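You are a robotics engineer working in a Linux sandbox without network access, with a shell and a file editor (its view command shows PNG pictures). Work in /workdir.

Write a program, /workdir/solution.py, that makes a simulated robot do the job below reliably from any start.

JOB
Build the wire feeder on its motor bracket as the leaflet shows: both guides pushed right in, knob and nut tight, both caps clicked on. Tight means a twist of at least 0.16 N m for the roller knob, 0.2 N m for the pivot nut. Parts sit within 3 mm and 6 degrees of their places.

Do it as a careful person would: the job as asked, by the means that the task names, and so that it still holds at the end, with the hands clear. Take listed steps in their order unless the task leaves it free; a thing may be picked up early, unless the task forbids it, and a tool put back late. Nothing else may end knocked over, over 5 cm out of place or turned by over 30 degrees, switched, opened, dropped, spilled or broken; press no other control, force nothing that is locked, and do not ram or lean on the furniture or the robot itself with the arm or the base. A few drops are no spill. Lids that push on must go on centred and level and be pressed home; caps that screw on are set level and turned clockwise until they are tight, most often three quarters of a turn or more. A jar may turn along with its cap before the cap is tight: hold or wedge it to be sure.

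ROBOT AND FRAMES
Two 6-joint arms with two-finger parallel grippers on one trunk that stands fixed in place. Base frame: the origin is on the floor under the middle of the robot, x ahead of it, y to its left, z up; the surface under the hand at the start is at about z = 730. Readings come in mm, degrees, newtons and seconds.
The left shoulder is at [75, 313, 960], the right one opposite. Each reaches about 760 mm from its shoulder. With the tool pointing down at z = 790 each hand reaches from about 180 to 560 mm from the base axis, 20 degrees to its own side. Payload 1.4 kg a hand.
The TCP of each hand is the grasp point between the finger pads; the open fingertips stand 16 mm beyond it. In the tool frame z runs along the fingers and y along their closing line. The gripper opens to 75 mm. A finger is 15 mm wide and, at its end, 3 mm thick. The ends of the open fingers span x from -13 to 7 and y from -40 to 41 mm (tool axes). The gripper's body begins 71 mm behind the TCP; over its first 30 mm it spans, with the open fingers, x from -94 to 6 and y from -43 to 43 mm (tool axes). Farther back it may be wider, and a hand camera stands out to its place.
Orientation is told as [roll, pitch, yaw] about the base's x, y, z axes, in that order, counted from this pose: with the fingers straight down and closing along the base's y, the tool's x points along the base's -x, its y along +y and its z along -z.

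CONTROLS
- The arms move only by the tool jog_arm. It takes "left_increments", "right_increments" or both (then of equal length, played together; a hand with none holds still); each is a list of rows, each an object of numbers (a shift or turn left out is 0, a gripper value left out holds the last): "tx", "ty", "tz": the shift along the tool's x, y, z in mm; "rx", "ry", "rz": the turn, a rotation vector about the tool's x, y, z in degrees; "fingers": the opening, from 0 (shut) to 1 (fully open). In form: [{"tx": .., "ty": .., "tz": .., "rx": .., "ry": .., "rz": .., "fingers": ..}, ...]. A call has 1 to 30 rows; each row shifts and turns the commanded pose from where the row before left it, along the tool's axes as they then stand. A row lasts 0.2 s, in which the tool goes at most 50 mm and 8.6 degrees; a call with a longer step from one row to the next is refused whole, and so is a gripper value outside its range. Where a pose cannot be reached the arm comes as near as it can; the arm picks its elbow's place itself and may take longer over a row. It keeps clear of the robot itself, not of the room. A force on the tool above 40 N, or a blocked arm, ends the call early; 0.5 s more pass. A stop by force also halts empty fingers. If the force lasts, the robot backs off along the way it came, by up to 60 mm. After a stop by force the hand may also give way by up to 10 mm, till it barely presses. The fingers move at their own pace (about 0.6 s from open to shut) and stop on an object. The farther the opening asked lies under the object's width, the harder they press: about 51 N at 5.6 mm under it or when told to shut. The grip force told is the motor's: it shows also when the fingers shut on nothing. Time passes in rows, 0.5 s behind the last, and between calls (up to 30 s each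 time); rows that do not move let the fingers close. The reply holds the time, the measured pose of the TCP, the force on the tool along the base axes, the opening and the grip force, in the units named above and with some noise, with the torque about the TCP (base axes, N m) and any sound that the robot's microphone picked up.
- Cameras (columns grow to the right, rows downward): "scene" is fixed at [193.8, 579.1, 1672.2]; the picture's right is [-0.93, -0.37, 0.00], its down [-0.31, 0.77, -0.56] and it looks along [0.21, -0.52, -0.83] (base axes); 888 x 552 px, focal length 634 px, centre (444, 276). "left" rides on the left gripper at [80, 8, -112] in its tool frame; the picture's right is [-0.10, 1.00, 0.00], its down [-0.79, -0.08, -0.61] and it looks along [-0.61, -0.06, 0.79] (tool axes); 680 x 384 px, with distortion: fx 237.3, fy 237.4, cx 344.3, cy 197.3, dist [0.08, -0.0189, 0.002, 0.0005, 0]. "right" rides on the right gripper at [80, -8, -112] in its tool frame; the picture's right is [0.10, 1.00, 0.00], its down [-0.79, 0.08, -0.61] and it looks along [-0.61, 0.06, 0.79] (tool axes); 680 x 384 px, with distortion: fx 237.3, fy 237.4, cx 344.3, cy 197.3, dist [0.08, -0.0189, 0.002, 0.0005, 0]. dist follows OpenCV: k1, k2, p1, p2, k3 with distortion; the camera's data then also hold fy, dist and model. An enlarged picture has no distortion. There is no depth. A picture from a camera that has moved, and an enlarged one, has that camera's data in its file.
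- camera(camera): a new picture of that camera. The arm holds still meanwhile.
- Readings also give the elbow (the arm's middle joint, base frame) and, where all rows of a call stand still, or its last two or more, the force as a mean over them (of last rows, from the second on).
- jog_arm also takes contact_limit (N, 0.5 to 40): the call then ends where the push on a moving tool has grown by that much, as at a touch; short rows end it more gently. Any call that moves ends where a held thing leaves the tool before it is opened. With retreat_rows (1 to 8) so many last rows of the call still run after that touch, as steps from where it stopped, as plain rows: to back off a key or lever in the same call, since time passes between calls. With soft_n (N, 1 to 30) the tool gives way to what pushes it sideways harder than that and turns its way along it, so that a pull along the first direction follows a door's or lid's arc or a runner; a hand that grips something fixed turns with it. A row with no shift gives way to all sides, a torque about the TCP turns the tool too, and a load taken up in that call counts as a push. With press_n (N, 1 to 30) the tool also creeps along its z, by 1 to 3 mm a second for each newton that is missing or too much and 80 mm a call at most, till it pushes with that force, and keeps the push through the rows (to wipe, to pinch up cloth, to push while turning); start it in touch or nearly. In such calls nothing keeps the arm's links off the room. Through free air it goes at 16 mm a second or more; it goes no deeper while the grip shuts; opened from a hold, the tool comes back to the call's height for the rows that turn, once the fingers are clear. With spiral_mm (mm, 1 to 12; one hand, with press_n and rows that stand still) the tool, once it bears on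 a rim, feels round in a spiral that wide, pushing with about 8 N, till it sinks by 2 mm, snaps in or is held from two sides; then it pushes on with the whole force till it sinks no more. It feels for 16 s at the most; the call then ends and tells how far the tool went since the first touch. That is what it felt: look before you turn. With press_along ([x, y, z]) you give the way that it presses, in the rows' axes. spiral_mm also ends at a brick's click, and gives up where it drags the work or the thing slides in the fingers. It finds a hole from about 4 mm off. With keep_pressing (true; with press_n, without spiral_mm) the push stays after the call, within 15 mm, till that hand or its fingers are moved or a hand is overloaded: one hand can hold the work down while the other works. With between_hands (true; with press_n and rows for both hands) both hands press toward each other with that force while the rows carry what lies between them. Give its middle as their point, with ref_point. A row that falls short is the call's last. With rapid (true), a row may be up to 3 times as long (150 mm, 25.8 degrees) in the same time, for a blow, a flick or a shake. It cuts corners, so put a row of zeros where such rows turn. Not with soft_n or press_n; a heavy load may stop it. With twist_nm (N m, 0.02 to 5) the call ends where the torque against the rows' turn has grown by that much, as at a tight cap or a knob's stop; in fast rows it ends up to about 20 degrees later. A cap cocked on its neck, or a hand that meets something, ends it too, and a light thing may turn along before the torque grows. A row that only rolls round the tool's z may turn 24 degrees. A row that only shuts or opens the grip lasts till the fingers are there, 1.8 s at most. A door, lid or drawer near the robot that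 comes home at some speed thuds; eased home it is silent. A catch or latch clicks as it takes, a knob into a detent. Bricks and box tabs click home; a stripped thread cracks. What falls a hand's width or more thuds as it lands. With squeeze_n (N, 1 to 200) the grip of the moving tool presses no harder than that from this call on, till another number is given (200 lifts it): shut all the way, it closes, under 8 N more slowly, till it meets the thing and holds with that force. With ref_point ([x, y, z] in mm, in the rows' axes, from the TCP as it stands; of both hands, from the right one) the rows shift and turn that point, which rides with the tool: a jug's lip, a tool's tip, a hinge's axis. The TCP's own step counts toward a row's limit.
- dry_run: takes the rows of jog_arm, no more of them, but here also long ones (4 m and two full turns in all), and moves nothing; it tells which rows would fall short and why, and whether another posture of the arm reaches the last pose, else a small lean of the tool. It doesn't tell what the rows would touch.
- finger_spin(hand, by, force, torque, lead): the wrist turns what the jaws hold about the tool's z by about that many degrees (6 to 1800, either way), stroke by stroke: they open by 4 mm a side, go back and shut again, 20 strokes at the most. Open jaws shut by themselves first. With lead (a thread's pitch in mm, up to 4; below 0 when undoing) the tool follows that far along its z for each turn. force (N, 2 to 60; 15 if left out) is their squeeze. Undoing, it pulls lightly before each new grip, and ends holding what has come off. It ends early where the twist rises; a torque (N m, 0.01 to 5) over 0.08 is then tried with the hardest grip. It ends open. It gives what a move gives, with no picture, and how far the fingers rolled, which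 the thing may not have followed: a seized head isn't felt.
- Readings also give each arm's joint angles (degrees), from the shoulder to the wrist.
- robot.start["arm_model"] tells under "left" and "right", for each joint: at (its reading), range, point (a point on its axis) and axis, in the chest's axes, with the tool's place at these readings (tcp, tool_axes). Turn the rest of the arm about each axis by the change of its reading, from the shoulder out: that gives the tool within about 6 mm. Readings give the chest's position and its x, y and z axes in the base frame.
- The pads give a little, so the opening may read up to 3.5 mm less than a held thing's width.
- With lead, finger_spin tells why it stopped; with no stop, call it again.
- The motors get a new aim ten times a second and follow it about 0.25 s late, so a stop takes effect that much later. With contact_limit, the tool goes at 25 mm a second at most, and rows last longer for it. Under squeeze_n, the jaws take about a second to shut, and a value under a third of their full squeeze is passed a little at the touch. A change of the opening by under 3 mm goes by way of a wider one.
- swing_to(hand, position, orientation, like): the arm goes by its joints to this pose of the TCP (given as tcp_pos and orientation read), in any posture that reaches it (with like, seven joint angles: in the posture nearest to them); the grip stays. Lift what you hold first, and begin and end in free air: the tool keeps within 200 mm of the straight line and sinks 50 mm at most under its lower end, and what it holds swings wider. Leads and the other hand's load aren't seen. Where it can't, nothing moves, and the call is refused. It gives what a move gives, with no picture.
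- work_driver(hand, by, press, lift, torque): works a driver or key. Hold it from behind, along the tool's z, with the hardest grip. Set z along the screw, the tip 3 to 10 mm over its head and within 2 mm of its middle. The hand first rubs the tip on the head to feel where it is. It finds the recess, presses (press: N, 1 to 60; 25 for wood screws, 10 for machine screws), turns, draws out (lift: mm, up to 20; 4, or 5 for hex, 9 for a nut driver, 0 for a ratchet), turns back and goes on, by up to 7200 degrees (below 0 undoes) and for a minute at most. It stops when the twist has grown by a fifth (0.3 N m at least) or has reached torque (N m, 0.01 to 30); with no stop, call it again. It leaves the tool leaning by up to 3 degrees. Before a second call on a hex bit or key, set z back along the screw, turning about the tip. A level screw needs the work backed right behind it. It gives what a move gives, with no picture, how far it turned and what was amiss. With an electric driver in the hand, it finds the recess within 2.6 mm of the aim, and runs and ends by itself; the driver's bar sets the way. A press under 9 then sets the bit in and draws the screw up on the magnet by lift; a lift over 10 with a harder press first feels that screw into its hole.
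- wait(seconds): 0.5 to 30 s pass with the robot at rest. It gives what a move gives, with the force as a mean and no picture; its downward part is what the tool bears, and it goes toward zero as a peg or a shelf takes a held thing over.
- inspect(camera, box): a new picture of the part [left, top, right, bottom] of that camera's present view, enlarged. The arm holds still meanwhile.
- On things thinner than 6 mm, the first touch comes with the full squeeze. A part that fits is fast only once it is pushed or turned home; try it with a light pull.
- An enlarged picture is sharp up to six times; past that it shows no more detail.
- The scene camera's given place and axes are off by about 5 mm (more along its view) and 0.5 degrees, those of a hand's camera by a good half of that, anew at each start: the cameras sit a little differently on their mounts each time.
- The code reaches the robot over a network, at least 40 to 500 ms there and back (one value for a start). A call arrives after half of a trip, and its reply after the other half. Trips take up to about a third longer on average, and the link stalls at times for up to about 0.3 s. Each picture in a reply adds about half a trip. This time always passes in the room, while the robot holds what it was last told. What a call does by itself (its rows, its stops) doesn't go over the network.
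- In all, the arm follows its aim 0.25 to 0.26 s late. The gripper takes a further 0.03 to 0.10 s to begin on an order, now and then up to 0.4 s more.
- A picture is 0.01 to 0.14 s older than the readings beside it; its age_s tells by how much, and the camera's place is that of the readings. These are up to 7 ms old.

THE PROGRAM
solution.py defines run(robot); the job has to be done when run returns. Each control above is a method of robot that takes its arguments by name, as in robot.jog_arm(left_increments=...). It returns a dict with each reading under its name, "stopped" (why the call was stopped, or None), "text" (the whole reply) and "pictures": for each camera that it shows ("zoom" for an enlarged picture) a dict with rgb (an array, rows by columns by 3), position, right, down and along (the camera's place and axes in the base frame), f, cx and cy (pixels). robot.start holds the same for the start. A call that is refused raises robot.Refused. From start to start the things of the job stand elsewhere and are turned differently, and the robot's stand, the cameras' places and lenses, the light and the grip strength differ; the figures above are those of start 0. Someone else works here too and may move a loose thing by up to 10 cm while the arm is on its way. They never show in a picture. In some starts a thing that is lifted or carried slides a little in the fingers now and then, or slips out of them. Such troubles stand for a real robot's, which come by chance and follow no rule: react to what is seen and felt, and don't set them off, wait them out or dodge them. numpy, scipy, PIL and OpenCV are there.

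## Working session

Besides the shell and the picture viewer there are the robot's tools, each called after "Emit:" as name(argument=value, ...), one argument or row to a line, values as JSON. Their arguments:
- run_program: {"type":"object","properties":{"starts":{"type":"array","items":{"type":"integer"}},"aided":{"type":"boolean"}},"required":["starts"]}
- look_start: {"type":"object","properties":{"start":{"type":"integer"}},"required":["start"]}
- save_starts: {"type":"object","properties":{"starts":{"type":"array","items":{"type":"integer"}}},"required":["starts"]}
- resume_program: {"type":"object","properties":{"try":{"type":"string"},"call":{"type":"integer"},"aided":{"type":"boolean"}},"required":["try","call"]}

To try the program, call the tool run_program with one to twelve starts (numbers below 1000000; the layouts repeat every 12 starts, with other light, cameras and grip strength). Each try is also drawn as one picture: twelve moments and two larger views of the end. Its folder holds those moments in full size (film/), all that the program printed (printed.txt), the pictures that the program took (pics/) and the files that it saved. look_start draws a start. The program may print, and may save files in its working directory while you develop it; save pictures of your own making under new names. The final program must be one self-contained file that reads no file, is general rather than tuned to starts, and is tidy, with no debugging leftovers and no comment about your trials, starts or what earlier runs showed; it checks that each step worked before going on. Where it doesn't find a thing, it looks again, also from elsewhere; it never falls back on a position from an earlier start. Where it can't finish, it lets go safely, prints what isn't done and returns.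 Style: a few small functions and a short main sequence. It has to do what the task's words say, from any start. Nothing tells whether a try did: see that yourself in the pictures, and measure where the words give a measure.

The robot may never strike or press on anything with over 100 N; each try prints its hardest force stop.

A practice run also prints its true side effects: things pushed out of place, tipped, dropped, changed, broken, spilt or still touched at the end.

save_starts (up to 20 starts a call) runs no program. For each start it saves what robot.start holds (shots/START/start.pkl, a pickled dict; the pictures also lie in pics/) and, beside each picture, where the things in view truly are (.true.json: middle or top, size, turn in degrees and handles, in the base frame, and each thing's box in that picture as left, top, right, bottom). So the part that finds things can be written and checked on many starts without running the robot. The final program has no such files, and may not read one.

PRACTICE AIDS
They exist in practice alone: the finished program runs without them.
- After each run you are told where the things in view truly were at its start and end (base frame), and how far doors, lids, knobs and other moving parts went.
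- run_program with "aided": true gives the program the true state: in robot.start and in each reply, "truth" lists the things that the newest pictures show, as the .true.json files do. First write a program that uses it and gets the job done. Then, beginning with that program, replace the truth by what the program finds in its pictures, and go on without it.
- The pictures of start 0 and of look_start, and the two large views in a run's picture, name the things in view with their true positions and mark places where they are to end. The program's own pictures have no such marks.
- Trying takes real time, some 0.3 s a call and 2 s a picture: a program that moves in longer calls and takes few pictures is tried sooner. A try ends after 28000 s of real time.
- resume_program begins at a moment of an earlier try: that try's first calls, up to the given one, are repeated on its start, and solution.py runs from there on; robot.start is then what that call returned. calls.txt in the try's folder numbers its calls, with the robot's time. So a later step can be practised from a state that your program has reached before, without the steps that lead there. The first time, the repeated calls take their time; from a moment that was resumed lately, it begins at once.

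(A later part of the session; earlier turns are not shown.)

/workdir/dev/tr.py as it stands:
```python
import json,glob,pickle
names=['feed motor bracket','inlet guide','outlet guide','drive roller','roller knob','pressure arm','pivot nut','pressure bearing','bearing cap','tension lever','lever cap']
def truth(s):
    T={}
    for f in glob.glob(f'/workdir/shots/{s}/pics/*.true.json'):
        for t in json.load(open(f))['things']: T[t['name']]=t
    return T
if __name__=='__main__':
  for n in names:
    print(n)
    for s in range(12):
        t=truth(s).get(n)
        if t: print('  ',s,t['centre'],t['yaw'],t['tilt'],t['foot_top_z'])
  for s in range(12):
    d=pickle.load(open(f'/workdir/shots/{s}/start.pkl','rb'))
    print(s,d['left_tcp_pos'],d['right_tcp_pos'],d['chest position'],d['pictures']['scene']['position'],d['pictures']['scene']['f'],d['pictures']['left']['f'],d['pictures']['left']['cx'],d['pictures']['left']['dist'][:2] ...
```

```bash
cd /workdir; wc -l dev/src/*; cat solution.py; cat dev/dbg.py; cat dev/src/00_base* dev/src/10_shapes* dev/src/20_things*
```

```text
   71 dev/src/00_base.py
  115 dev/src/10_shapes.py
  138 dev/src/20_things.py
  106 dev/src/30_fit.py
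   38 dev/src/35_search.py
   91 dev/src/37_colour.py
  192 dev/src/40_arm.py
   36 dev/src/45_ground.py
  158 dev/src/50_bench.py
  113 dev/src/55_look.py
  157 dev/src/60_plan.py
  154 dev/src/70_work.py
 1369 total
import sys; sys.path.insert(0,'/workdir/dev')
from dbg import *
@guarded
def run(robot):
    b=Bench(robot);find_bracket(b);calibrate(b);survey(b)
    log([(p.name,round(p.sure,2)) for p in b.parts])
    for p in b.parts:
        for k in range(5):
            checkpoint(p.name,b)
            try: mount(b,p)
            except Trouble as e:
                log('TROUBLE',e)
                if any(len(h.bulk)>len(HAND_POINTS) for h in b.hands): return
            if p in b.mounted: break
        else: return
"""dev harness: logging, overlays, checkpoints"""
import os;os.environ["OPENBLAS_NUM_THREADS"]="1"
import sys,pickle,time,glob,json,importlib.util,shutil,gzip
import numpy as np,cv2
cv2.setNumThreads(1)
np.set_printoptions(precision=2,suppress=True,linewidth=200)
import sol
from sol import *
import tr
S=dict(calls=0,time=0,out=None)
def log(*a):
    if S['out'] is None: S['out']=open('o.txt','w')
    print(f"[{S['calls']}]",*[f'{x:.2f}' if isinstance(x,(float,np.floating)) else x for x in a],file=S['out'],flush=True)
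sol.log=log
class Rob:
    def __init__(s,r): s.r=r;s.start=r.start;s.Refused=r.Refused
    def __getattr__(s,n):
        if n.startswith('_') or n=='r': raise AttributeError(n)
        def f(**k):
            S['calls']+=1;r=getattr(s.r,n)(**k);S['time']=r.get('time',S['time'])
            if n=='jog_arm' and extra(r): log('SAID',extra(r))
            return r
        return f
    def __getstate__(s): return {}
def draw(pic,shape,pose,cover=Shape(),k=1,im=None,col=(0,255,0)):
    if im is None: im=cv2.resize(pic.rgb.astype(np.uint8),None,fx=k,fy=k,interpolation=cv2.INTER_CUBIC)
    C=inv(pic.camera)
    for u in (visible_edges(shape,C@pose,pic,(cover+pic.cover).at(C))[1]+.5)*k-.5:
        cv2.circle(im,tuple(np.round(u*16).astype(int)),8,col,-1,cv2.LINE_AA,4)
    return im
def spy():
    orig=sol.best_fit;os.makedirs('fit',exist_ok=True)
    def best_fit(shape,guesses,picture,slack,doubt,cover=Shape(),*a,**k):
        T,q=orig(shape,guesses,picture,slack,doubt,cover,*a,**k)
        n=f"fit/{S['calls']:04d}"
        if q>S.get(n,-1):
            S[n]=q;im=draw(picture,shape,T,cover);cv2.putText(im,f'{q:.2f}',(5,35),0,.6,(255,255,0),1);cv2.imwrite(n+'.jpg',im[...,::-1])
            pickle.dump(dict(guesses=np.array(guesses)[:12],camera=picture.camera,focal=picture.focal,centre=picture.centre,slack=slack,doubt=doubt,T=T,q=q,cover=(cover+picture.cover).plain()),open(n+'.pkl','wb'))
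        return T,q
    sol.best_fit=best_fit
    jog=sol.Hand.jog;J=open('jog.txt','w')
    def j(s,rows,**o):
        a=s.motors
        try: return jog(s,rows,**o)
        finally: print(json.dumps([S['calls'],s.name,S['time'],len(rows),*[np.round(x,3).tolist() for x in(a,s.ordered,s.motors)],s.opening,s.reply[s.name+'_force'],s.reply[s.name+'_torque'],extra(s.reply)]),file=J,flush=True)
    sol.Hand.jog=j
def extra(r): return [l for l in r['text'].split('\n') if not l.startswith(('time','left','right','chest'))]
def start_no(): return int(os.getcwd().split('start')[-1].split('_')[0])
def checkpoint(tag,*state):
    pickle.dump(state,gzip.open(f"ck_{S['calls']}.pkl",'wb',1));log('CHECKPOINT',tag,'t',S['time'],'cpu',time.process_time())
def restore(robot,run,call):
    state=pickle.load(gzip.open(f'/workdir/runs/{run}/ck_{call}.pkl','rb'));S['calls']=call
    for h in state[0].hands: h.robot=robot;h.note(robot.start)
    return state
def true_pose(part,t):
    W=shift(t['centre'])@turn(Z,t['yaw']);c=part.shape.corners();c=(c.max(0)+c.min(0))/2
    if 'guide' in part.name: return W@turn(Z,0 if 'outlet' in part.name else 180)@turn(Y,-84)@shift(-c)
    if part.name=='tension lever': return W@turn(Z,90)@turn(Y,-4)@shift(-c)
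    return W@shift(-c)
def cheat(bench):
    T=tr.truth(start_no()%12);t=T['feed motor bracket'];bench.bracket=shift(*t['centre'][:2],730)@turn(Z,t['yaw'])
    for p in bench.parts: p.pose=true_pose(p,T[p.name])
def guarded(f):
    def run(robot):
        import traceback
        spy()
        try: f(Rob(robot))
        except Exception: log(traceback.format_exc()[-1500:])
        log('END t',S['time'],'cpu',time.process_time())
    return run
"""Builds the wire feeder on its motor bracket, in the leaflet's order.

The joint readings are only good to some millimetres and degrees, so all fine work is done relative to the
hand cameras: simple shape models of the bracket and of the parts are fitted to the edges in their pictures.
Poses are 4 x 4 matrices; units are mm, degrees, newtons and seconds.
"""
import functools
import itertools
from dataclasses import dataclass

import cv2
import numpy as np
from numpy.lib.stride_tricks import sliding_window_view
from numpy.linalg import inv, norm
from scipy import ndimage
from scipy.optimize import least_squares
from scipy.spatial import ConvexHull
from scipy.spatial.transform import Rotation

X, Y, Z = np.eye(3)
HERE = np.eye(4)
TABLE = 730.0


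class Trouble(Exception):
    """A step did not work out; the message says how."""


# ---------------------------------------------------------------------------------------------- poses

def shift(*offset):
    pose = np.eye(4)
    pose[:3, 3] = np.ravel(offset)
    return pose


def turn(axis, angle=1.0):
    pose = np.eye(4)
    pose[:3, :3] = cv2.Rodrigues(np.radians(angle) * np.asarray(axis, float))[0]
    return pose


def from_step(step):
    return shift(step[:3]) @ turn(step[3:])


def to_step(pose):
    return np.r_[pose[:3, 3], Rotation.from_matrix(pose[:3, :3]).as_rotvec(degrees=True)]


def carry(pose, points):
    return np.asarray(points) @ pose[:3, :3].T + pose[:3, 3]


def unit(vector):
    return vector / np.maximum(norm(vector, axis=-1, keepdims=True), 1e-12)


def angle_between(a, b):
    return np.degrees(np.arctan2(norm(np.cross(a, b)), np.dot(a, b)))


def about(point, rotation):
    return shift(point) @ rotation @ shift(-point)


def aimed(pose, axis, direction):
    """The pose, turned on the spot by the least that makes its own `axis` point along `direction`."""
    now = pose[:3, :3] @ axis
    swing = turn(unit(np.cross(now, direction)), angle_between(now, direction))
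    return about(pose[:3, 3], swing) @ pose
# ---------------------------------------------------------------------------------------------- shapes

class Shape:
    """Convex solids, and the edges by which a camera knows them.

    An edge sample is a point, its tangent and the normals of the faces on both sides. A cone is kept
    as its frame and end circles, since its outline depends on the view.
    """

    def __init__(self, solids=(), edges=np.zeros((0, 4, 3)), cones=()):
        self.solids, self.edges, self.cones = list(solids), edges, list(cones)

    def __add__(self, other):
        return Shape(self.solids + other.solids, np.vstack([self.edges, other.edges]), self.cones + other.cones)

    def at(self, pose):
        edges = self.edges @ pose[:3, :3].T
        edges[:, 0] += pose[:3, 3]
        back = inv(pose)
        solids = [(carry(pose, corners), planes @ back) for corners, planes in self.solids]
        return Shape(solids, edges, [(pose @ frame, *ends) for frame, *ends in self.cones])

    def plain(self):
        """The same solids without their edges."""
        return Shape(self.solids)

    def corners(self):
        return np.vstack([solid[0] for solid in self.solids])

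    def hides(self, points, eye):
        """Which of the points cannot be seen from the eye."""
        hidden = np.zeros(len(points), bool)
        for _, planes in self.solids:
            start = planes[:, :3] @ points.T + planes[:, 3:] + 0.1
            end = (planes[:, :3] @ eye + planes[:, 3] + 0.1)[:, None]
            crossing = start / (start - end + 1e-9)
            enters = np.where(start > 0, np.where(end > 0, 2, crossing), 0).max(0)
            hidden |= enters < np.where(end > 0, crossing, 1).min(0)
        return hidden

    def distance(self, points, limit):
        """About how far each point is from the shape, up to the limit; below zero inside it."""
        flat = points.reshape(-1, 3)
        nearest = np.full(len(flat), limit, float)
        for corners, planes in self.solids:
            near = np.arange(len(flat))
            for axis in (2, 1, 0):
                along = flat[near, axis]
                near = near[(along > corners[:, axis].min() - limit) & (along < corners[:, axis].max() + limit)]
            nearest[near] = np.minimum(nearest[near], (flat[near] @ planes[:, :3].T + planes[:, 3]).max(1))
        return nearest.reshape(points.shape[:-1])

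    def outline(self, eye):
        """Points and tangents of the edges and rounded outlines that face the eye."""
        facing = np.einsum('nij,nj->ni', self.edges[:, 2:], unit(eye - self.edges[:, 0])).max(1) > 0.1
        samples = [self.edges[facing, :2]]
        for frame, z0, r0, z1, r1 in self.cones:
            x, y, z = (eye - frame[:3, 3]) @ frame[:3, :3]
            graze = (r0 + (r1 - r0) * (z - z0) / (z1 - z0)) / np.hypot(x, y)
            for side in (-1, 1) if abs(graze) < 0.8 else ():
                angle = np.arctan2(y, x) + side * np.arccos(graze)
                out = np.array([np.cos(angle), np.sin(angle), 0])
                samples.append(line(*carry(frame, [r0 * out + z0 * Z, r1 * out + z1 * Z])).edges[:, :2])
        samples = np.vstack(samples)
        return samples[:, 0], samples[:, 1]


def edge(points, tangents, face, other_face):
    return Shape(edges=np.stack(np.broadcast_arrays(points, tangents, face, other_face), 1))


def line(start, end, face=Z, other_face=Z):
    span = np.subtract(end, start)
    count = int(min(norm(span) * 1.25, 3.1 * norm(span) ** 0.5))
    return edge(start + np.outer(np.arange(1, count + 1) / (count + 1), span), unit(span), face, other_face)


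def spokes(count):
    angles = np.arange(count) * 2 * np.pi / count
    return np.c_[np.cos(angles), np.sin(angles), np.zeros(count)]


def ring(z, radius, face=Z, rim=False):
    """A circle round the z axis: a mark on a flat face or, as a rim, that face's outer edge."""
    out = spokes(int(17.1 * radius ** 0.5))
    return edge(radius * out + z * Z, np.cross(Z, out), face, out if rim else face)


def solid(corners):
    corners = np.array(corners, float)
    return Shape([(corners, np.unique(ConvexHull(corners).equations.round(5), axis=0))])


def box(xs, ys, zs):
    corners = np.array(list(itertools.product(xs, ys, zs)), float)
    shape = solid(corners)
    for a, b in itertools.combinations(corners, 2):
        if np.count_nonzero(a - b) == 1:
            shape += line(a, b, *np.diag(np.sign(a - corners.mean(0)))[a == b])
    return shape


def cone(z0, r0, z1, r1, rims=(True, True)):
    shape = solid(np.vstack([r0 * spokes(16) + z0 * Z, r1 * spokes(16) + z1 * Z]))
    for z, radius, face in itertools.compress(((z0, r0, -Z), (z1, r1, Z)), rims):
        shape += ring(z, radius, face, rim=True)
    return shape + Shape(cones=[(HERE, z0, r0, z1, r1)])


def cylinder(z0, z1, radius, rims=(True, True)):
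    return cone(z0, radius, z1, radius, rims)


def joined(shapes):
    return sum(shapes, Shape())
# ---------------------------------------------------------------------------------------------- the things

SHAFT, PIVOT, LEVER_POST = shift(0, -36, 0), shift(-45, 16, 0), shift(47, -46, 0)
WOOD, GREEN, GREY, YELLOW, RED, BLUE, HIDDEN = range(7)
BEARING_PIN = shift(45, -22, 0)
NO_RIM, LOWER_RIM, UPPER_RIM = (False, False), (True, False), (False, True)


def bracket_shape():
    """The motor bracket; its origin lies on the table under its middle, and x runs from IN to OUT."""
    base = box((-85, 85), (-80, 80), (0, 4))
    base += joined(ring(4, 3.25).at(shift(x, y, 0)) for x in (-74, 74) for y in (-68, 68))
    stand = box((-28, 28), (-64, -8), (4, 60)) + box((-55, 57), (59, 63), (4, 60))
    plate = box((-59.8, 59.8), (-64.8, 64.8), (60.4, 65.4))
    plate += joined(ring(66, 3.8).at(shift(x, y, 0)) for x, y in ((-24, -54), (24, -54), (-20, 52), (20, 52)))
    stops = box((-15, 20), (25, 29), (65, 74)) + box((37, 57), (46, 54), (65, 80))
    block = box((44, 60), (-9, 9), (63, 85))
    block += (ring(44, 4.35, -Z) + ring(60, 4.35)).at(shift(0, 0, 78) @ turn(Y, 90))
    blocks = joined(block.at(shift(0, -20, 0) @ turn(Z, angle)) for angle in (0, 180))
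    shaft = cylinder(66, 71.2, 8, UPPER_RIM) + cylinder(72, 82, 5, UPPER_RIM) + cylinder(82, 93.5, 3).plain()
    pivot = cylinder(66, 79, 4, NO_RIM) + cylinder(79, 89.5, 3).plain()
    post = cylinder(66, 85.3, 7) + cylinder(86, 101, 3, UPPER_RIM)
    posts = shaft.at(SHAFT) + pivot.at(PIVOT) + post.at(LEVER_POST)
    return base + stand.plain() + plate + stops.plain() + blocks + posts


def guide_shape():
    head = cylinder(0.3, 15.2, 7) + cone(15.2, 7, 16, 6.3, NO_RIM) + ring(16, 2.7)
    return head + cylinder(-29, 0.3, 4, NO_RIM) + cone(-38, 1.7, -29, 4, LOWER_RIM)


def roller_shape():
    body = cylinder(0.75, 11.25, 15) + cone(11.25, 15, 12, 14.4, UPPER_RIM) + ring(12, 5.96)
    groove = ring(4.6, 15, rim=True) + ring(6.5, 15, rim=True)
    return body + groove + cone(0, 14.4, 0.75, 15, NO_RIM)


def knob_shape():
    top = cylinder(14, 16.1, 12.7) + cone(16.1, 12.7, 17, 12, UPPER_RIM)
    return ring(0, 3.9, -Z) + cylinder(0, 5.5, 8, LOWER_RIM) + cylinder(5.5, 13.3, 13.5) + top


def arm_shape():
    hub = cylinder(0, 13.7, 9) + ring(14, 4.4) + ring(0, 4.4, -Z)
    bar = box((7, 102), (-6, 6), (0, 12.5)) + box((35, 55), (-31, -5), (0, 7))
    pin = cylinder(7, 24.2, 4, UPPER_RIM) + cone(24.2, 4, 25.3, 2.75, UPPER_RIM)
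    fork = box((83, 101.5), (-6, 6), (12.5, 20))
    fork += box((83, 88.3), (-6, 6), (20, 28.7)) + box((96, 101.5), (-6, 6), (20, 28.7))
    return hub + bar + pin.at(BEARING_PIN) + fork


def nut_shape():
    top = cone(14.2, 12.5, 15, 11.9, UPPER_RIM) + ring(15, 3.94)
    return ring(0, 3.9, -Z) + cylinder(0, 5, 7, LOWER_RIM) + cylinder(5, 14.2, 12.5) + top


def bearing_shape():
    face = cone(8.6, 13, 9, 12.4, NO_RIM) + ring(9, 10.64) + ring(9, 6.54) + ring(9, 4.42)
    return cone(0, 12.4, 0.4, 13, NO_RIM) + cylinder(0.4, 8.6, 13) + face


def cap_shape():
    groove = ring(8.28, 7, rim=True) + ring(9.54, 7, rim=True)
    return ring(0, 4, -Z) + cylinder(0.4, 11, 7) + groove + cone(11, 7, 12, 6.35, UPPER_RIM)


def lever_shape():
    """The tension lever; its origin lies under its eye, and its rod runs along x."""
    eye = cylinder(0.2, 7.8, 7.8) + ring(8, 3.5) + ring(0, 3.5, -Z)
    rod = cylinder(6, 72, 3, NO_RIM) + cylinder(72, 80.6, 6.6, LOWER_RIM) + cylinder(80.6, 109.3, 10)
    return eye + rod.at(shift(0, 0, 4) @ turn(Y, 90))


@dataclass(eq=False)
class Part:
    """A part, which goes onto its seat along its own -z."""
    name: str
    shape: Shape
    colour: int
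    seat: np.ndarray            # its place on the bracket
    travel: float               # from the first touch to the seat
    width: float                # between the fingers
    grip: tuple                 # the ends of the line along which the pads may hold it
    clicks: bool = False        # it snaps on
    round: bool = True          # its turn about z does not matter
    height: float = 0.0         # given if it fits either way up
    torque: float = 0.0         # given if it screws on
    rides: str = ''             # the part that carries its seat
    pose: np.ndarray = None     # where it was last seen, while it is loose
    sure: float = 0.0           # how sure it is that it still lies there

    def __post_init__(self):
        middles = [corners.mean(0) for corners, _ in self.shape.solids]
        volumes = [ConvexHull(corners).volume for corners, _ in self.shape.solids]
        self.corners = self.shape.corners()
        self.size = np.ptp(self.corners, axis=0).max()
        self.middle = np.average(middles, 0, volumes)
        self.mark = middles[np.argmax(volumes)] if self.colour == RED else self.middle


def leaflet():
    """The parts in the order in which they go on."""
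    arm = PIVOT @ shift(0, 0, 66)
    return [
        Part('inlet guide', guide_shape(), BLUE, shift(-60, -20, 78) @ turn(Y, -90), 38, 14, (6 * Z, 16 * Z)),
        Part('outlet guide', guide_shape(), YELLOW, shift(60, -20, 78) @ turn(Y, 90), 38, 14, (6 * Z, 16 * Z)),
        Part('drive roller', roller_shape(), GREY, SHAFT @ shift(0, 0, 72), 22, 30, (Z, 11 * Z), height=12),
        Part('roller knob', knob_shape(), GREY, SHAFT @ shift(0, 0, 84), 10, 27, (5 * Z, 14 * Z), torque=0.16),
        Part('pressure arm', arm_shape(), GREY, arm, 24, 18, (Z, 13 * Z), round=False),
        Part('pivot nut', nut_shape(), YELLOW, PIVOT @ shift(0, 0, 80), 10, 25, (5 * Z, 14 * Z), torque=0.2),
        Part('pressure bearing', bearing_shape(), RED, arm @ BEARING_PIN @ shift(0, 0, 7.5), 18, 26,
             (0.5 * Z, 8.5 * Z), height=9, rides='pressure arm'),
        Part('bearing cap', cap_shape(), GREY, arm @ BEARING_PIN @ shift(0, 0, 16.5), 9, 14, (Z, 11 * Z),
             clicks=True, rides='pressure arm'),
        Part('tension lever', lever_shape(), RED, LEVER_POST @ shift(0, 0, 86) @ turn(Z, 90), 16, 16,
             (0.5 * Z, 7.5 * Z), round=False, height=8),
        Part('lever cap', cap_shape(), YELLOW, LEVER_POST @ shift(0, 0, 94), 8, 14, (Z, 11 * Z), clicks=True),
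    ]


def finger_sections(opening):
    """Corners of a finger's cross-sections in the tool's frame, from its tip to its root."""
    sections = ((16, -5.5, 6.2, 3), (-13, -33, 5.8, 8.5), (-52, -95, 5.8, 26), (-71, -95, 5.8, 26))
    return np.array([[(x, opening / 2 + y, z) for x in (back, front) for y in (0, thick)]
                     for z, back, front, thick in sections])


def fingers_shape(opening):
    sections = finger_sections(opening)
    return joined(solid(np.vstack(sections[k:k + 2]) * [1, side, 1]) for k in (0, 1) for side in (-1, 1))


def finger_edges(opening):
    """The edges of the fingers that their own camera sees."""
    edges = np.array([[(5, 0, 16), (-5, 0, 16)], [(-6.84, -0.35, 14), (-33.2, 0.91, -14)],
                      [(5.59, 3.27, 14), (5.61, 7.69, -10.9)], [(5.61, 7.69, -10.9), (5.47, 20, -40)],
                      [(6.15, 0, 15.5), (6.15, 2.5, 15.5)]]) + opening / 2 * Y
    return joined(line(*(ends * [1, side, 1]), X, X) for ends in edges for side in (-1, 1))
```

```bash
cd /workdir; cat dev/src/40_arm* dev/src/70_work*
```

```text
# ---------------------------------------------------------------------------------------------- the arms

DOWN = np.diag([-1.0, 1, -1, 1])
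WRIST_TO_TCP = np.array([44, 0, 166.3])
JOINT_AXES = np.array([Z, Y, Y, Y, X, Z])
JOINT_RANGES = np.array([[-100, 100], [-60, 115], [22, 172], [-88, 88], [-88, 88], [-118, 118]])
JOINT_STIFFNESS = np.radians([80, 80, 80, 20, 10, 10])


def link_poses(root, joints):
    """The poses of the six links and the tool of the arm that stands at `root`."""
    steps = root, (20, 0, 0), (0, 0, 264), (245, 0, 60), (0, 0, -74), (0, 0, 0)
    poses = [HERE]
    for step, axis, angle in zip(steps, JOINT_AXES, joints - [0, 0, 90, 90, 0, 0]):
        poses.append(poses[-1] @ shift(step) @ turn(axis, angle))
    return poses[1:] + [poses[-1] @ DOWN @ shift(WRIST_TO_TCP)]


def tool_pose(root, joints):
    return link_poses(root, joints)[-1]


def joints_for(root, poses):
    """The joint angles for one tool pose or many; NaN where a pose is out of reach."""
    wrist = poses[..., :3, 3] - poses[..., :3, :3] @ WRIST_TO_TCP - root
    heading = np.arctan2(wrist[..., 1], wrist[..., 0])
    cos, sin = np.cos(heading)[..., None], np.sin(heading)[..., None]
    axes = poses[..., :3, :3] * [-1, 1, -1]
    ahead, aside = cos * axes[..., 0, :] + sin * axes[..., 1, :], cos * axes[..., 1, :] - sin * axes[..., 0, :]
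    pitch = np.arctan2(ahead[..., 2], axes[..., 2, 2])
    out = np.hypot(wrist[..., 0], wrist[..., 1]) - 20 + 74 * np.sin(pitch)
    up = wrist[..., 2] + 74 * np.cos(pitch)
    upper, fore = 264, np.hypot(245, 60)
    with np.errstate(invalid='ignore'):
        bend = np.arccos((out ** 2 + up ** 2 - upper ** 2 - fore ** 2) / (2 * upper * fore))
    shoulder = np.arctan2(out, up) - np.arctan2(fore * np.sin(bend), upper + fore * np.cos(bend))
    elbow = bend + np.arctan2(60, 245)
    lean, roll = np.arcsin(np.clip(-aside[..., 2], -1, 1)), np.arctan2(aside[..., 0], aside[..., 1])
    return np.degrees(np.stack([heading, shoulder, elbow, pitch - shoulder - elbow + np.pi, lean, roll], -1))


def camera_pose(data):
    pose = shift(data['position'])
    pose[:3, :3] = Rotation.from_matrix(np.transpose([data['right'], data['down'], data['along']])).as_matrix()
    return pose


class Hand:
    """An arm with its gripper and camera. Its poses and joints are the readings, corrected by `offsets`."""

    def __init__(self, robot, name):
        self.robot, self.name, self.side = robot, name, 1 if name == 'left' else -1
        self.root = self.told_root = np.array([60.0, 300 * self.side, 960])
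        self.offsets = np.zeros(6)
        self.friction, self.sag = np.array([0.22, 0.85, 0.35, 0.4, 0.35, 0.35]), np.zeros(6)
        self.bulk = HAND_POINTS
        self.lens = robot.start['pictures'][name]
        self.note(robot.start)
        self.ordered = self.motors
        self.mount = inv(self.pose) @ camera_pose(self.lens)

    def note(self, reply):
        told = {key: reply[f'{self.name}_{key}'] for key in ('tcp_pos', 'orientation', 'gripper_width')}
        axes = Rotation.from_euler('xyz', told['orientation'], degrees=True).as_rotvec(degrees=True)
        self.motors = joints_for(self.told_root, shift(told['tcp_pos']) @ turn(axes) @ DOWN)
        self.opening, self.reply = told['gripper_width'], reply

    @property
    def joints(self):
        return self.motors + self.offsets

    @property
    def pose(self):
        return tool_pose(self.root, self.joints)

    def leeway(self, poses):
        """How many degrees the joints have to spare at these tool poses; below zero out of reach."""
        motors = joints_for(self.root, poses) - self.offsets
        return np.nan_to_num(np.minimum(motors - JOINT_RANGES[:, 0], JOINT_RANGES[:, 1] - motors).min(-1), nan=-90)

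    def send(self, orders, **options):
        """Leads the motors' aim through these joint angles, in as many rows as that takes."""
        aims = [self.ordered]
        for order in orders:
            step = to_step(inv(tool_pose(self.told_root, aims[-1])) @ tool_pose(self.told_root, order))
            aims += list(np.linspace(aims[-1], order, 2 + int(max(norm(step[:3]) / 46, norm(step[3:]) / 8.2)))[1:])
        for first in range(0, len(aims) - 1, 30):
            batch = aims[first:first + 31]
            steps = [to_step(inv(a) @ b) for a, b in itertools.pairwise(tool_pose(self.told_root, aim) for aim in batch)]
            rows = [dict(zip(('tx', 'ty', 'tz', 'rx', 'ry', 'rz'), step.tolist())) for step in steps]
            self.ordered = batch[-1]
            self.jog(rows, **options)

    def jog(self, rows, **options):
        self.note(self.robot.jog_arm(**{f'{self.name}_increments': rows}, **options))
        if self.reply['stopped']:
            self.ordered = self.motors
            raise Trouble(self.reply['stopped'])

    def drive(self, path, force=None, **options):
        """Follows a path of joint angles, aiming ahead by what friction, sag and the wanted force take.

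        Moves through free air (with no force given) refine what is known of friction and sag.
        """
        ways = np.clip(np.diff([self.joints, *path], axis=0) * len(path) / 0.1, -1, 1)
        orders = path - self.offsets + self.sag + ways * self.friction
        if force is not None:
            links = link_poses(self.root, path[-1])
            levers = [np.cross(link[:3, :3] @ axis, (links[-1] - link)[:3, 3]) for link, axis in zip(links, JOINT_AXES)]
            orders += np.dot(levers, force) / 1000 / JOINT_STIFFNESS
        self.send(orders, **options)
        if force is None:
            short = np.clip(path[-1] - self.joints, -0.5, 0.5)
            self.sag = np.clip(self.sag + 0.3 * short, -1, 1)
            self.friction = np.clip(self.friction + 0.1 * short * ways[-1], 0.1, 1.5)

    def follow(self, poses, **options):
        poses = np.array(poses)
        within = self.leeway(poses) > -2
        if not within[-1]:
            raise Trouble(f'the {self.name} hand cannot reach that far')
        self.drive(joints_for(self.root, poses[within]), **options)

    def move(self, pose, pace=25, **options):
        """Goes straight to a pose, by `pace` mm a row."""
        start = self.pose
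        step = to_step(inv(start) @ pose)
        shares = np.linspace(0, 1, 2 + int(max(norm(step[:3]) / pace, norm(step[3:]) / 6)))[1:]
        self.follow([start @ from_step(share * step) for share in shares], **options)

    def raised(self, pose, height):
        """A pose above this one with the whole hand over `height`, drawn in as far as the arm's reach demands."""
        pose = shift(0, 0, max(0, height - carry(pose, self.bulk)[:, 2].min())) @ pose
        inward = unit((self.root - pose[:3, 3]) * [1, 1, 0])
        options = [shift(pose[:3, 3] + back * inward) @ turn(np.cross(Z, inward), lean) @ shift(-pose[:3, 3]) @ pose
                   for back in (0, 20, 40, 80) for lean in (0, 4, 8, 14, 22, 32, 45)]
        return options[np.argmax(self.leeway(np.array(options)) > 0)]

    def travel(self, pose, height=TABLE + 125):
        """Goes to a pose by way of the given height: straight up, across by the joints, and straight down."""
        up, down = self.raised(self.pose, height), self.raised(pose, height)
        ends = joints_for(self.root, np.array([self.pose, up, down, pose]))
        across = np.linspace(ends[1], ends[2], 2 + int(norm(ends[2] - ends[1]) / 8))
        across = [self.raised(tool_pose(self.root, joints), height - 5) for joints in across]
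        rise, descent = ([low @ from_step(share * to_step(inv(low) @ high)) for share in (0.08, 0.3, 0.65)]
                         if norm(high - low) > 5 else [] for low, high in ((self.pose, up), (pose, down)))
        self.follow(rise + across + descent[::-1] + [pose])

    def lift(self, by):
        self.move(self.raised(shift(by * Z) @ self.pose, TABLE), pace=12)

    def open_to(self, width):
        self.jog([{'fingers': float(np.clip(width / 75, 0, 1))}])

    def shut(self, squeeze=200):
        self.jog([{'fingers': 0}], squeeze_n=squeeze)

    def relax(self):
        """Takes the push off whatever the tool bears on."""
        self.send([self.motors + self.sag])

    def let_go(self):
        self.relax()
        self.open_to(self.opening + 10)
        self.bulk = HAND_POINTS

    def snap(self, points, margin):
        """A picture that shows these points and `margin` mm round them, as large as it can."""
        camera, lens = self.pose @ self.mount, self.lens
        seen = carry(inv(camera), points)
        seen = np.vstack([seen + margin * side for side in (X, -X, Y, -Y)])
        rays = np.clip(seen / np.maximum(seen[:, 2:], 1), [-1.3, -0.8, 1], [1.3, 0.8, 1])
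        matrix = np.array([[lens['f'], 0, lens['cx']], [0, lens['fy'], lens['cy']], [0, 0, 1]])
        pixels = cv2.projectPoints(rays, np.zeros(3), np.zeros(3), matrix, np.array(lens['dist']))[0][:, 0]
        whole = np.array(lens['rgb'].shape[1::-1])
        half = whole / 2 * np.clip(np.max(np.ptp(pixels, axis=0) / whole), 1 / 6, 1)
        middle = np.clip((pixels.min(0) + pixels.max(0)) / 2, half, whole - half)
        reply = self.robot.inspect(camera=self.name, box=[*(middle - half).tolist(), *(middle + half).tolist()])
        return Picture(reply['pictures']['zoom'], camera, fingers_shape(self.opening).at(self.pose))


def finger_points(opening, section, spacing):
    """Points over both faces of both fingers, between one cross-section and the next."""
    low, high = finger_sections(opening)[section:section + 2]
    rows = np.linspace(low, high, 1 + int(abs(high[0, 2] - low[0, 2]) / spacing))
    points = np.vstack([np.linspace(row[:2], row[2:], 2 + int(np.ptp(row[:, 0]) / spacing)).reshape(-1, 3) for row in rows])
    return np.vstack([points, points * [1, -1, 1]])


BODY_POINTS = np.vstack([finger_points(45, 1, 19), list(itertools.product((-94, -44, 6), (-45, 0, 45), (-71, -100))),
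                         list(itertools.product((74, 102), (-22, 22), (-108, -134)))])
HAND_POINTS = np.vstack([BODY_POINTS, [(0, -40, 16), (0, 40, 16)]])
# ---------------------------------------------------------------------------------------------- handling the parts

def hover_over(bench, part, routes):
    """Brings a hand over the part, looking and choosing anew till the choice holds. Returns the hand and its grip."""
    hand, grip = routes.first_grip()
    for _ in range(4):
        chosen, tool = hand, part.pose @ grip
        bench.make_way_for(hand)
        hand.travel(hand.raised(shift(65 * Z) @ tool, TABLE))
        hand.open_to(part.width + 12)
        see_loose(bench, hand, part)
        hand, grip = routes.first_grip(bent_on=hand)
        if hand is chosen and norm(to_step(inv(tool) @ part.pose @ grip)) < 30:
            return hand, grip
    raise Trouble(f'the {part.name} looks different from every side')


def pick(bench, hand, part, grip):
    """Takes the part that the hand hovers over; returns its pose in the tool's frame."""
    tool = part.pose @ grip
    hand.move(hand.raised(shift(25 * Z) @ tool, TABLE), pace=12)
    picture = hand.snap(carry(part.pose, part.corners), 8)
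    pose, quality = settle(part, part.pose, picture, 5, bench.obstacles(but=part))
    change = carry(pose, np.mean(part.grip, 0)) - carry(part.pose, np.mean(part.grip, 0))
    log('near', change, quality)
    if quality < 0.3 or norm(change) > 8:
        raise Trouble(f'the {part.name} has moved')
    hand.move(shift(change) @ tool, pace=6)
    log('at grip', to_step(inv(shift(change) @ tool) @ hand.pose))
    held = inv(hand.pose) @ pose
    hand.shut()
    log('closed', hand.opening, hand.reply[hand.name + '_gripper_force'])
    if not -4 < hand.opening - part.width < 1.5:
        hand.open_to(part.width + 12)
        raise Trouble(f'the fingers missed the {part.name}')
    part.sure = 0
    hand.lift(35)
    held = aimed(shift(-carry(held, np.mean(part.grip, 0)) * Y) @ held, Z, held[:3, 2] * [1, 0, 1])
    return see_held(hand, part, spun(part, held, Y))


def lay_down(hand, part, held, pose):
    hand.travel(hand.raised(shift(12 * Z) @ pose @ inv(held), TABLE))
    hand.move(shift(-3 * Z) @ pose @ inv(held), pace=3, force=np.zeros(3))
    hand.let_go()
    hand.lift(30)
    part.pose = pose


def insert(bench, hand, part, held, goal):
    """Feeds the held part onto its seat, looking after each step; returns its pose in the tool's frame."""
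    nose = part.corners[:, 2].min() * Z
    hand.travel(bench.bracket @ part.seat @ shift((part.travel + 10) * Z) @ goal @ inv(held))
    last, stuck = np.inf, 0
    for _ in range(30):
        see_bracket(bench, hand, part.shape.at(hand.pose @ held))
        held = see_held(hand, part, held)
        seat = bench.bracket @ part.seat
        off = inv(seat) @ hand.pose @ held @ inv(goal)
        *aside, height = carry(off, nose) - nose
        stuck = stuck + 1 if abs(last - height) < 1 and height < part.travel + 2 else 0
        last = height
        log('off', np.array(aside), height, to_step(off)[3:], stuck, hand.reply[hand.name + '_force'], hand.reply.get('sound'))
        if height < (7.5 if part.torque else 0.8) and stuck or height < 1.5 and stuck > 4:
            return held
        step = 5 if height < part.travel + 6 else height - part.travel - 3
        force = seat[:3, :3] @ [*np.clip(np.multiply(aside, -0.5 * stuck), -2, 2), -2.5 * stuck]
        target = seat @ shift(0, 0, max(height - step, -1)) @ goal @ inv(held)
        hand.move(target, pace=2.5, force=force if height - step < part.travel + 2 else None)
        if stuck > 8:
            break
    raise Trouble(f'the {part.name} does not go on')


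def swing(bench, hand, part, tool, way):
    """The tool poses, 7.5 degrees apart, through which the hand can turn about the part's seat from this one."""
    axis = bench.bracket @ part.seat
    poses = np.array([axis @ turn(Z, way * angle) @ inv(axis) @ tool for angle in np.arange(0, 230, 7.5)])
    obstacles = bench.assembly().at(bench.bracket)
    free = np.isfinite(reach_costs(hand, shift(3 * Z) @ poses, part.width + 8, obstacles.distance))
    return poses[:1 + np.argmin(np.r_[free[1:], False])]


def twist(hand):
    return hand.reply[f'{hand.name}_torque'][2]


def tighten(bench, hand, part):
    """Turns on slowly with a hard grip; tells whether the part then resists with well over its torque."""
    hand.shut()
    axis, tool, twists = bench.bracket @ part.seat, hand.pose, [0]
    for angle in np.arange(1.5, min(45, 7.5 * len(swing(bench, hand, part, tool, -1)) - 7.5), 1.5):
        hand.follow([axis @ turn(Z, -angle) @ inv(axis) @ tool], force=-3 * Z)
        twists.append(twist(hand))
        if min(twists[-2:]) > part.torque + 0.2:
            break
    log('tighten', np.array(twists))
    return min(twists[-2:]) > part.torque + 0.2


def see_seated(bench, hand, part, height=0.0):
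    """How far a part that should stand at about this height over its seat is off that seat: a shift and a turn."""
    see_bracket(bench, hand, part.shape.at(bench.bracket @ part.seat @ shift(height * Z)))
    seat = bench.bracket @ part.seat
    picture = hand.snap(carry(seat @ shift(height * Z), part.corners), 6)
    doubt = (3, 3, 3, 2, 2, 0.001 if part.round else 4)
    pose, quality = best_fit(part.shape, [seat @ shift(height * Z)], picture, 4, doubt, bench.assembly().at(bench.bracket))
    log('seated', part.name, to_step(inv(seat) @ pose), quality)
    if quality < DOUBTFUL:
        raise Trouble(f'the {part.name} is not on its seat')
    return to_step(inv(seat) @ pose)


def screw(bench, hand, part, held):
    """Runs the held part down its thread, stroke by stroke, and tightens it."""
    height = (inv(bench.bracket @ part.seat) @ hand.pose @ held)[2, 3]
    for _ in range(25):
        hand.shut(20)
        try:
            hand.follow(swing(bench, hand, part, hand.pose, -1), force=-2 * Z, twist_nm=0.15)
        except Trouble:
            if 'torque' not in hand.reply['stopped']:
                raise
        resisted = hand.reply['stopped'] or twist(hand) > 0.17
        log('stroke', hand.reply['stopped'], twist(hand), hand.opening)
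        height = see_seated(bench, hand, part, height)[2]
        if resisted and height < 1.2 and tighten(bench, hand, part):
            return
        hand.relax()
        hand.open_to(part.width + 12)
        tool = spun(part, bench.bracket @ part.seat @ shift(height * Z), hand.pose[:3, 1]) @ inv(spun(part, held, Y))
        hand.follow(swing(bench, hand, part, tool, 1))
    raise Trouble(f'the {part.name} does not get tight')


def mount(bench, part):
    """Takes the part once, and either puts it on or lays it down so that it can be taken better."""
    if not part.sure:
        find_again(bench, part)
    routes = Routes(bench, part)
    hand, grip = hover_over(bench, part, routes)
    held = pick(bench, hand, part, grip)
    goal, cost = routes.best_seat(hand, held)
    log('seat cost', cost)
    if np.isinf(cost):
        lay_down(hand, part, held, routes.best_stopover(hand, held))
        return
    held = insert(bench, hand, part, held, goal)
    if part.torque:
        screw(bench, hand, part, held)
    hand.let_go()
    hand.lift(25)
    see_seated(bench, hand, part)
    bench.mounted.append(part)
```

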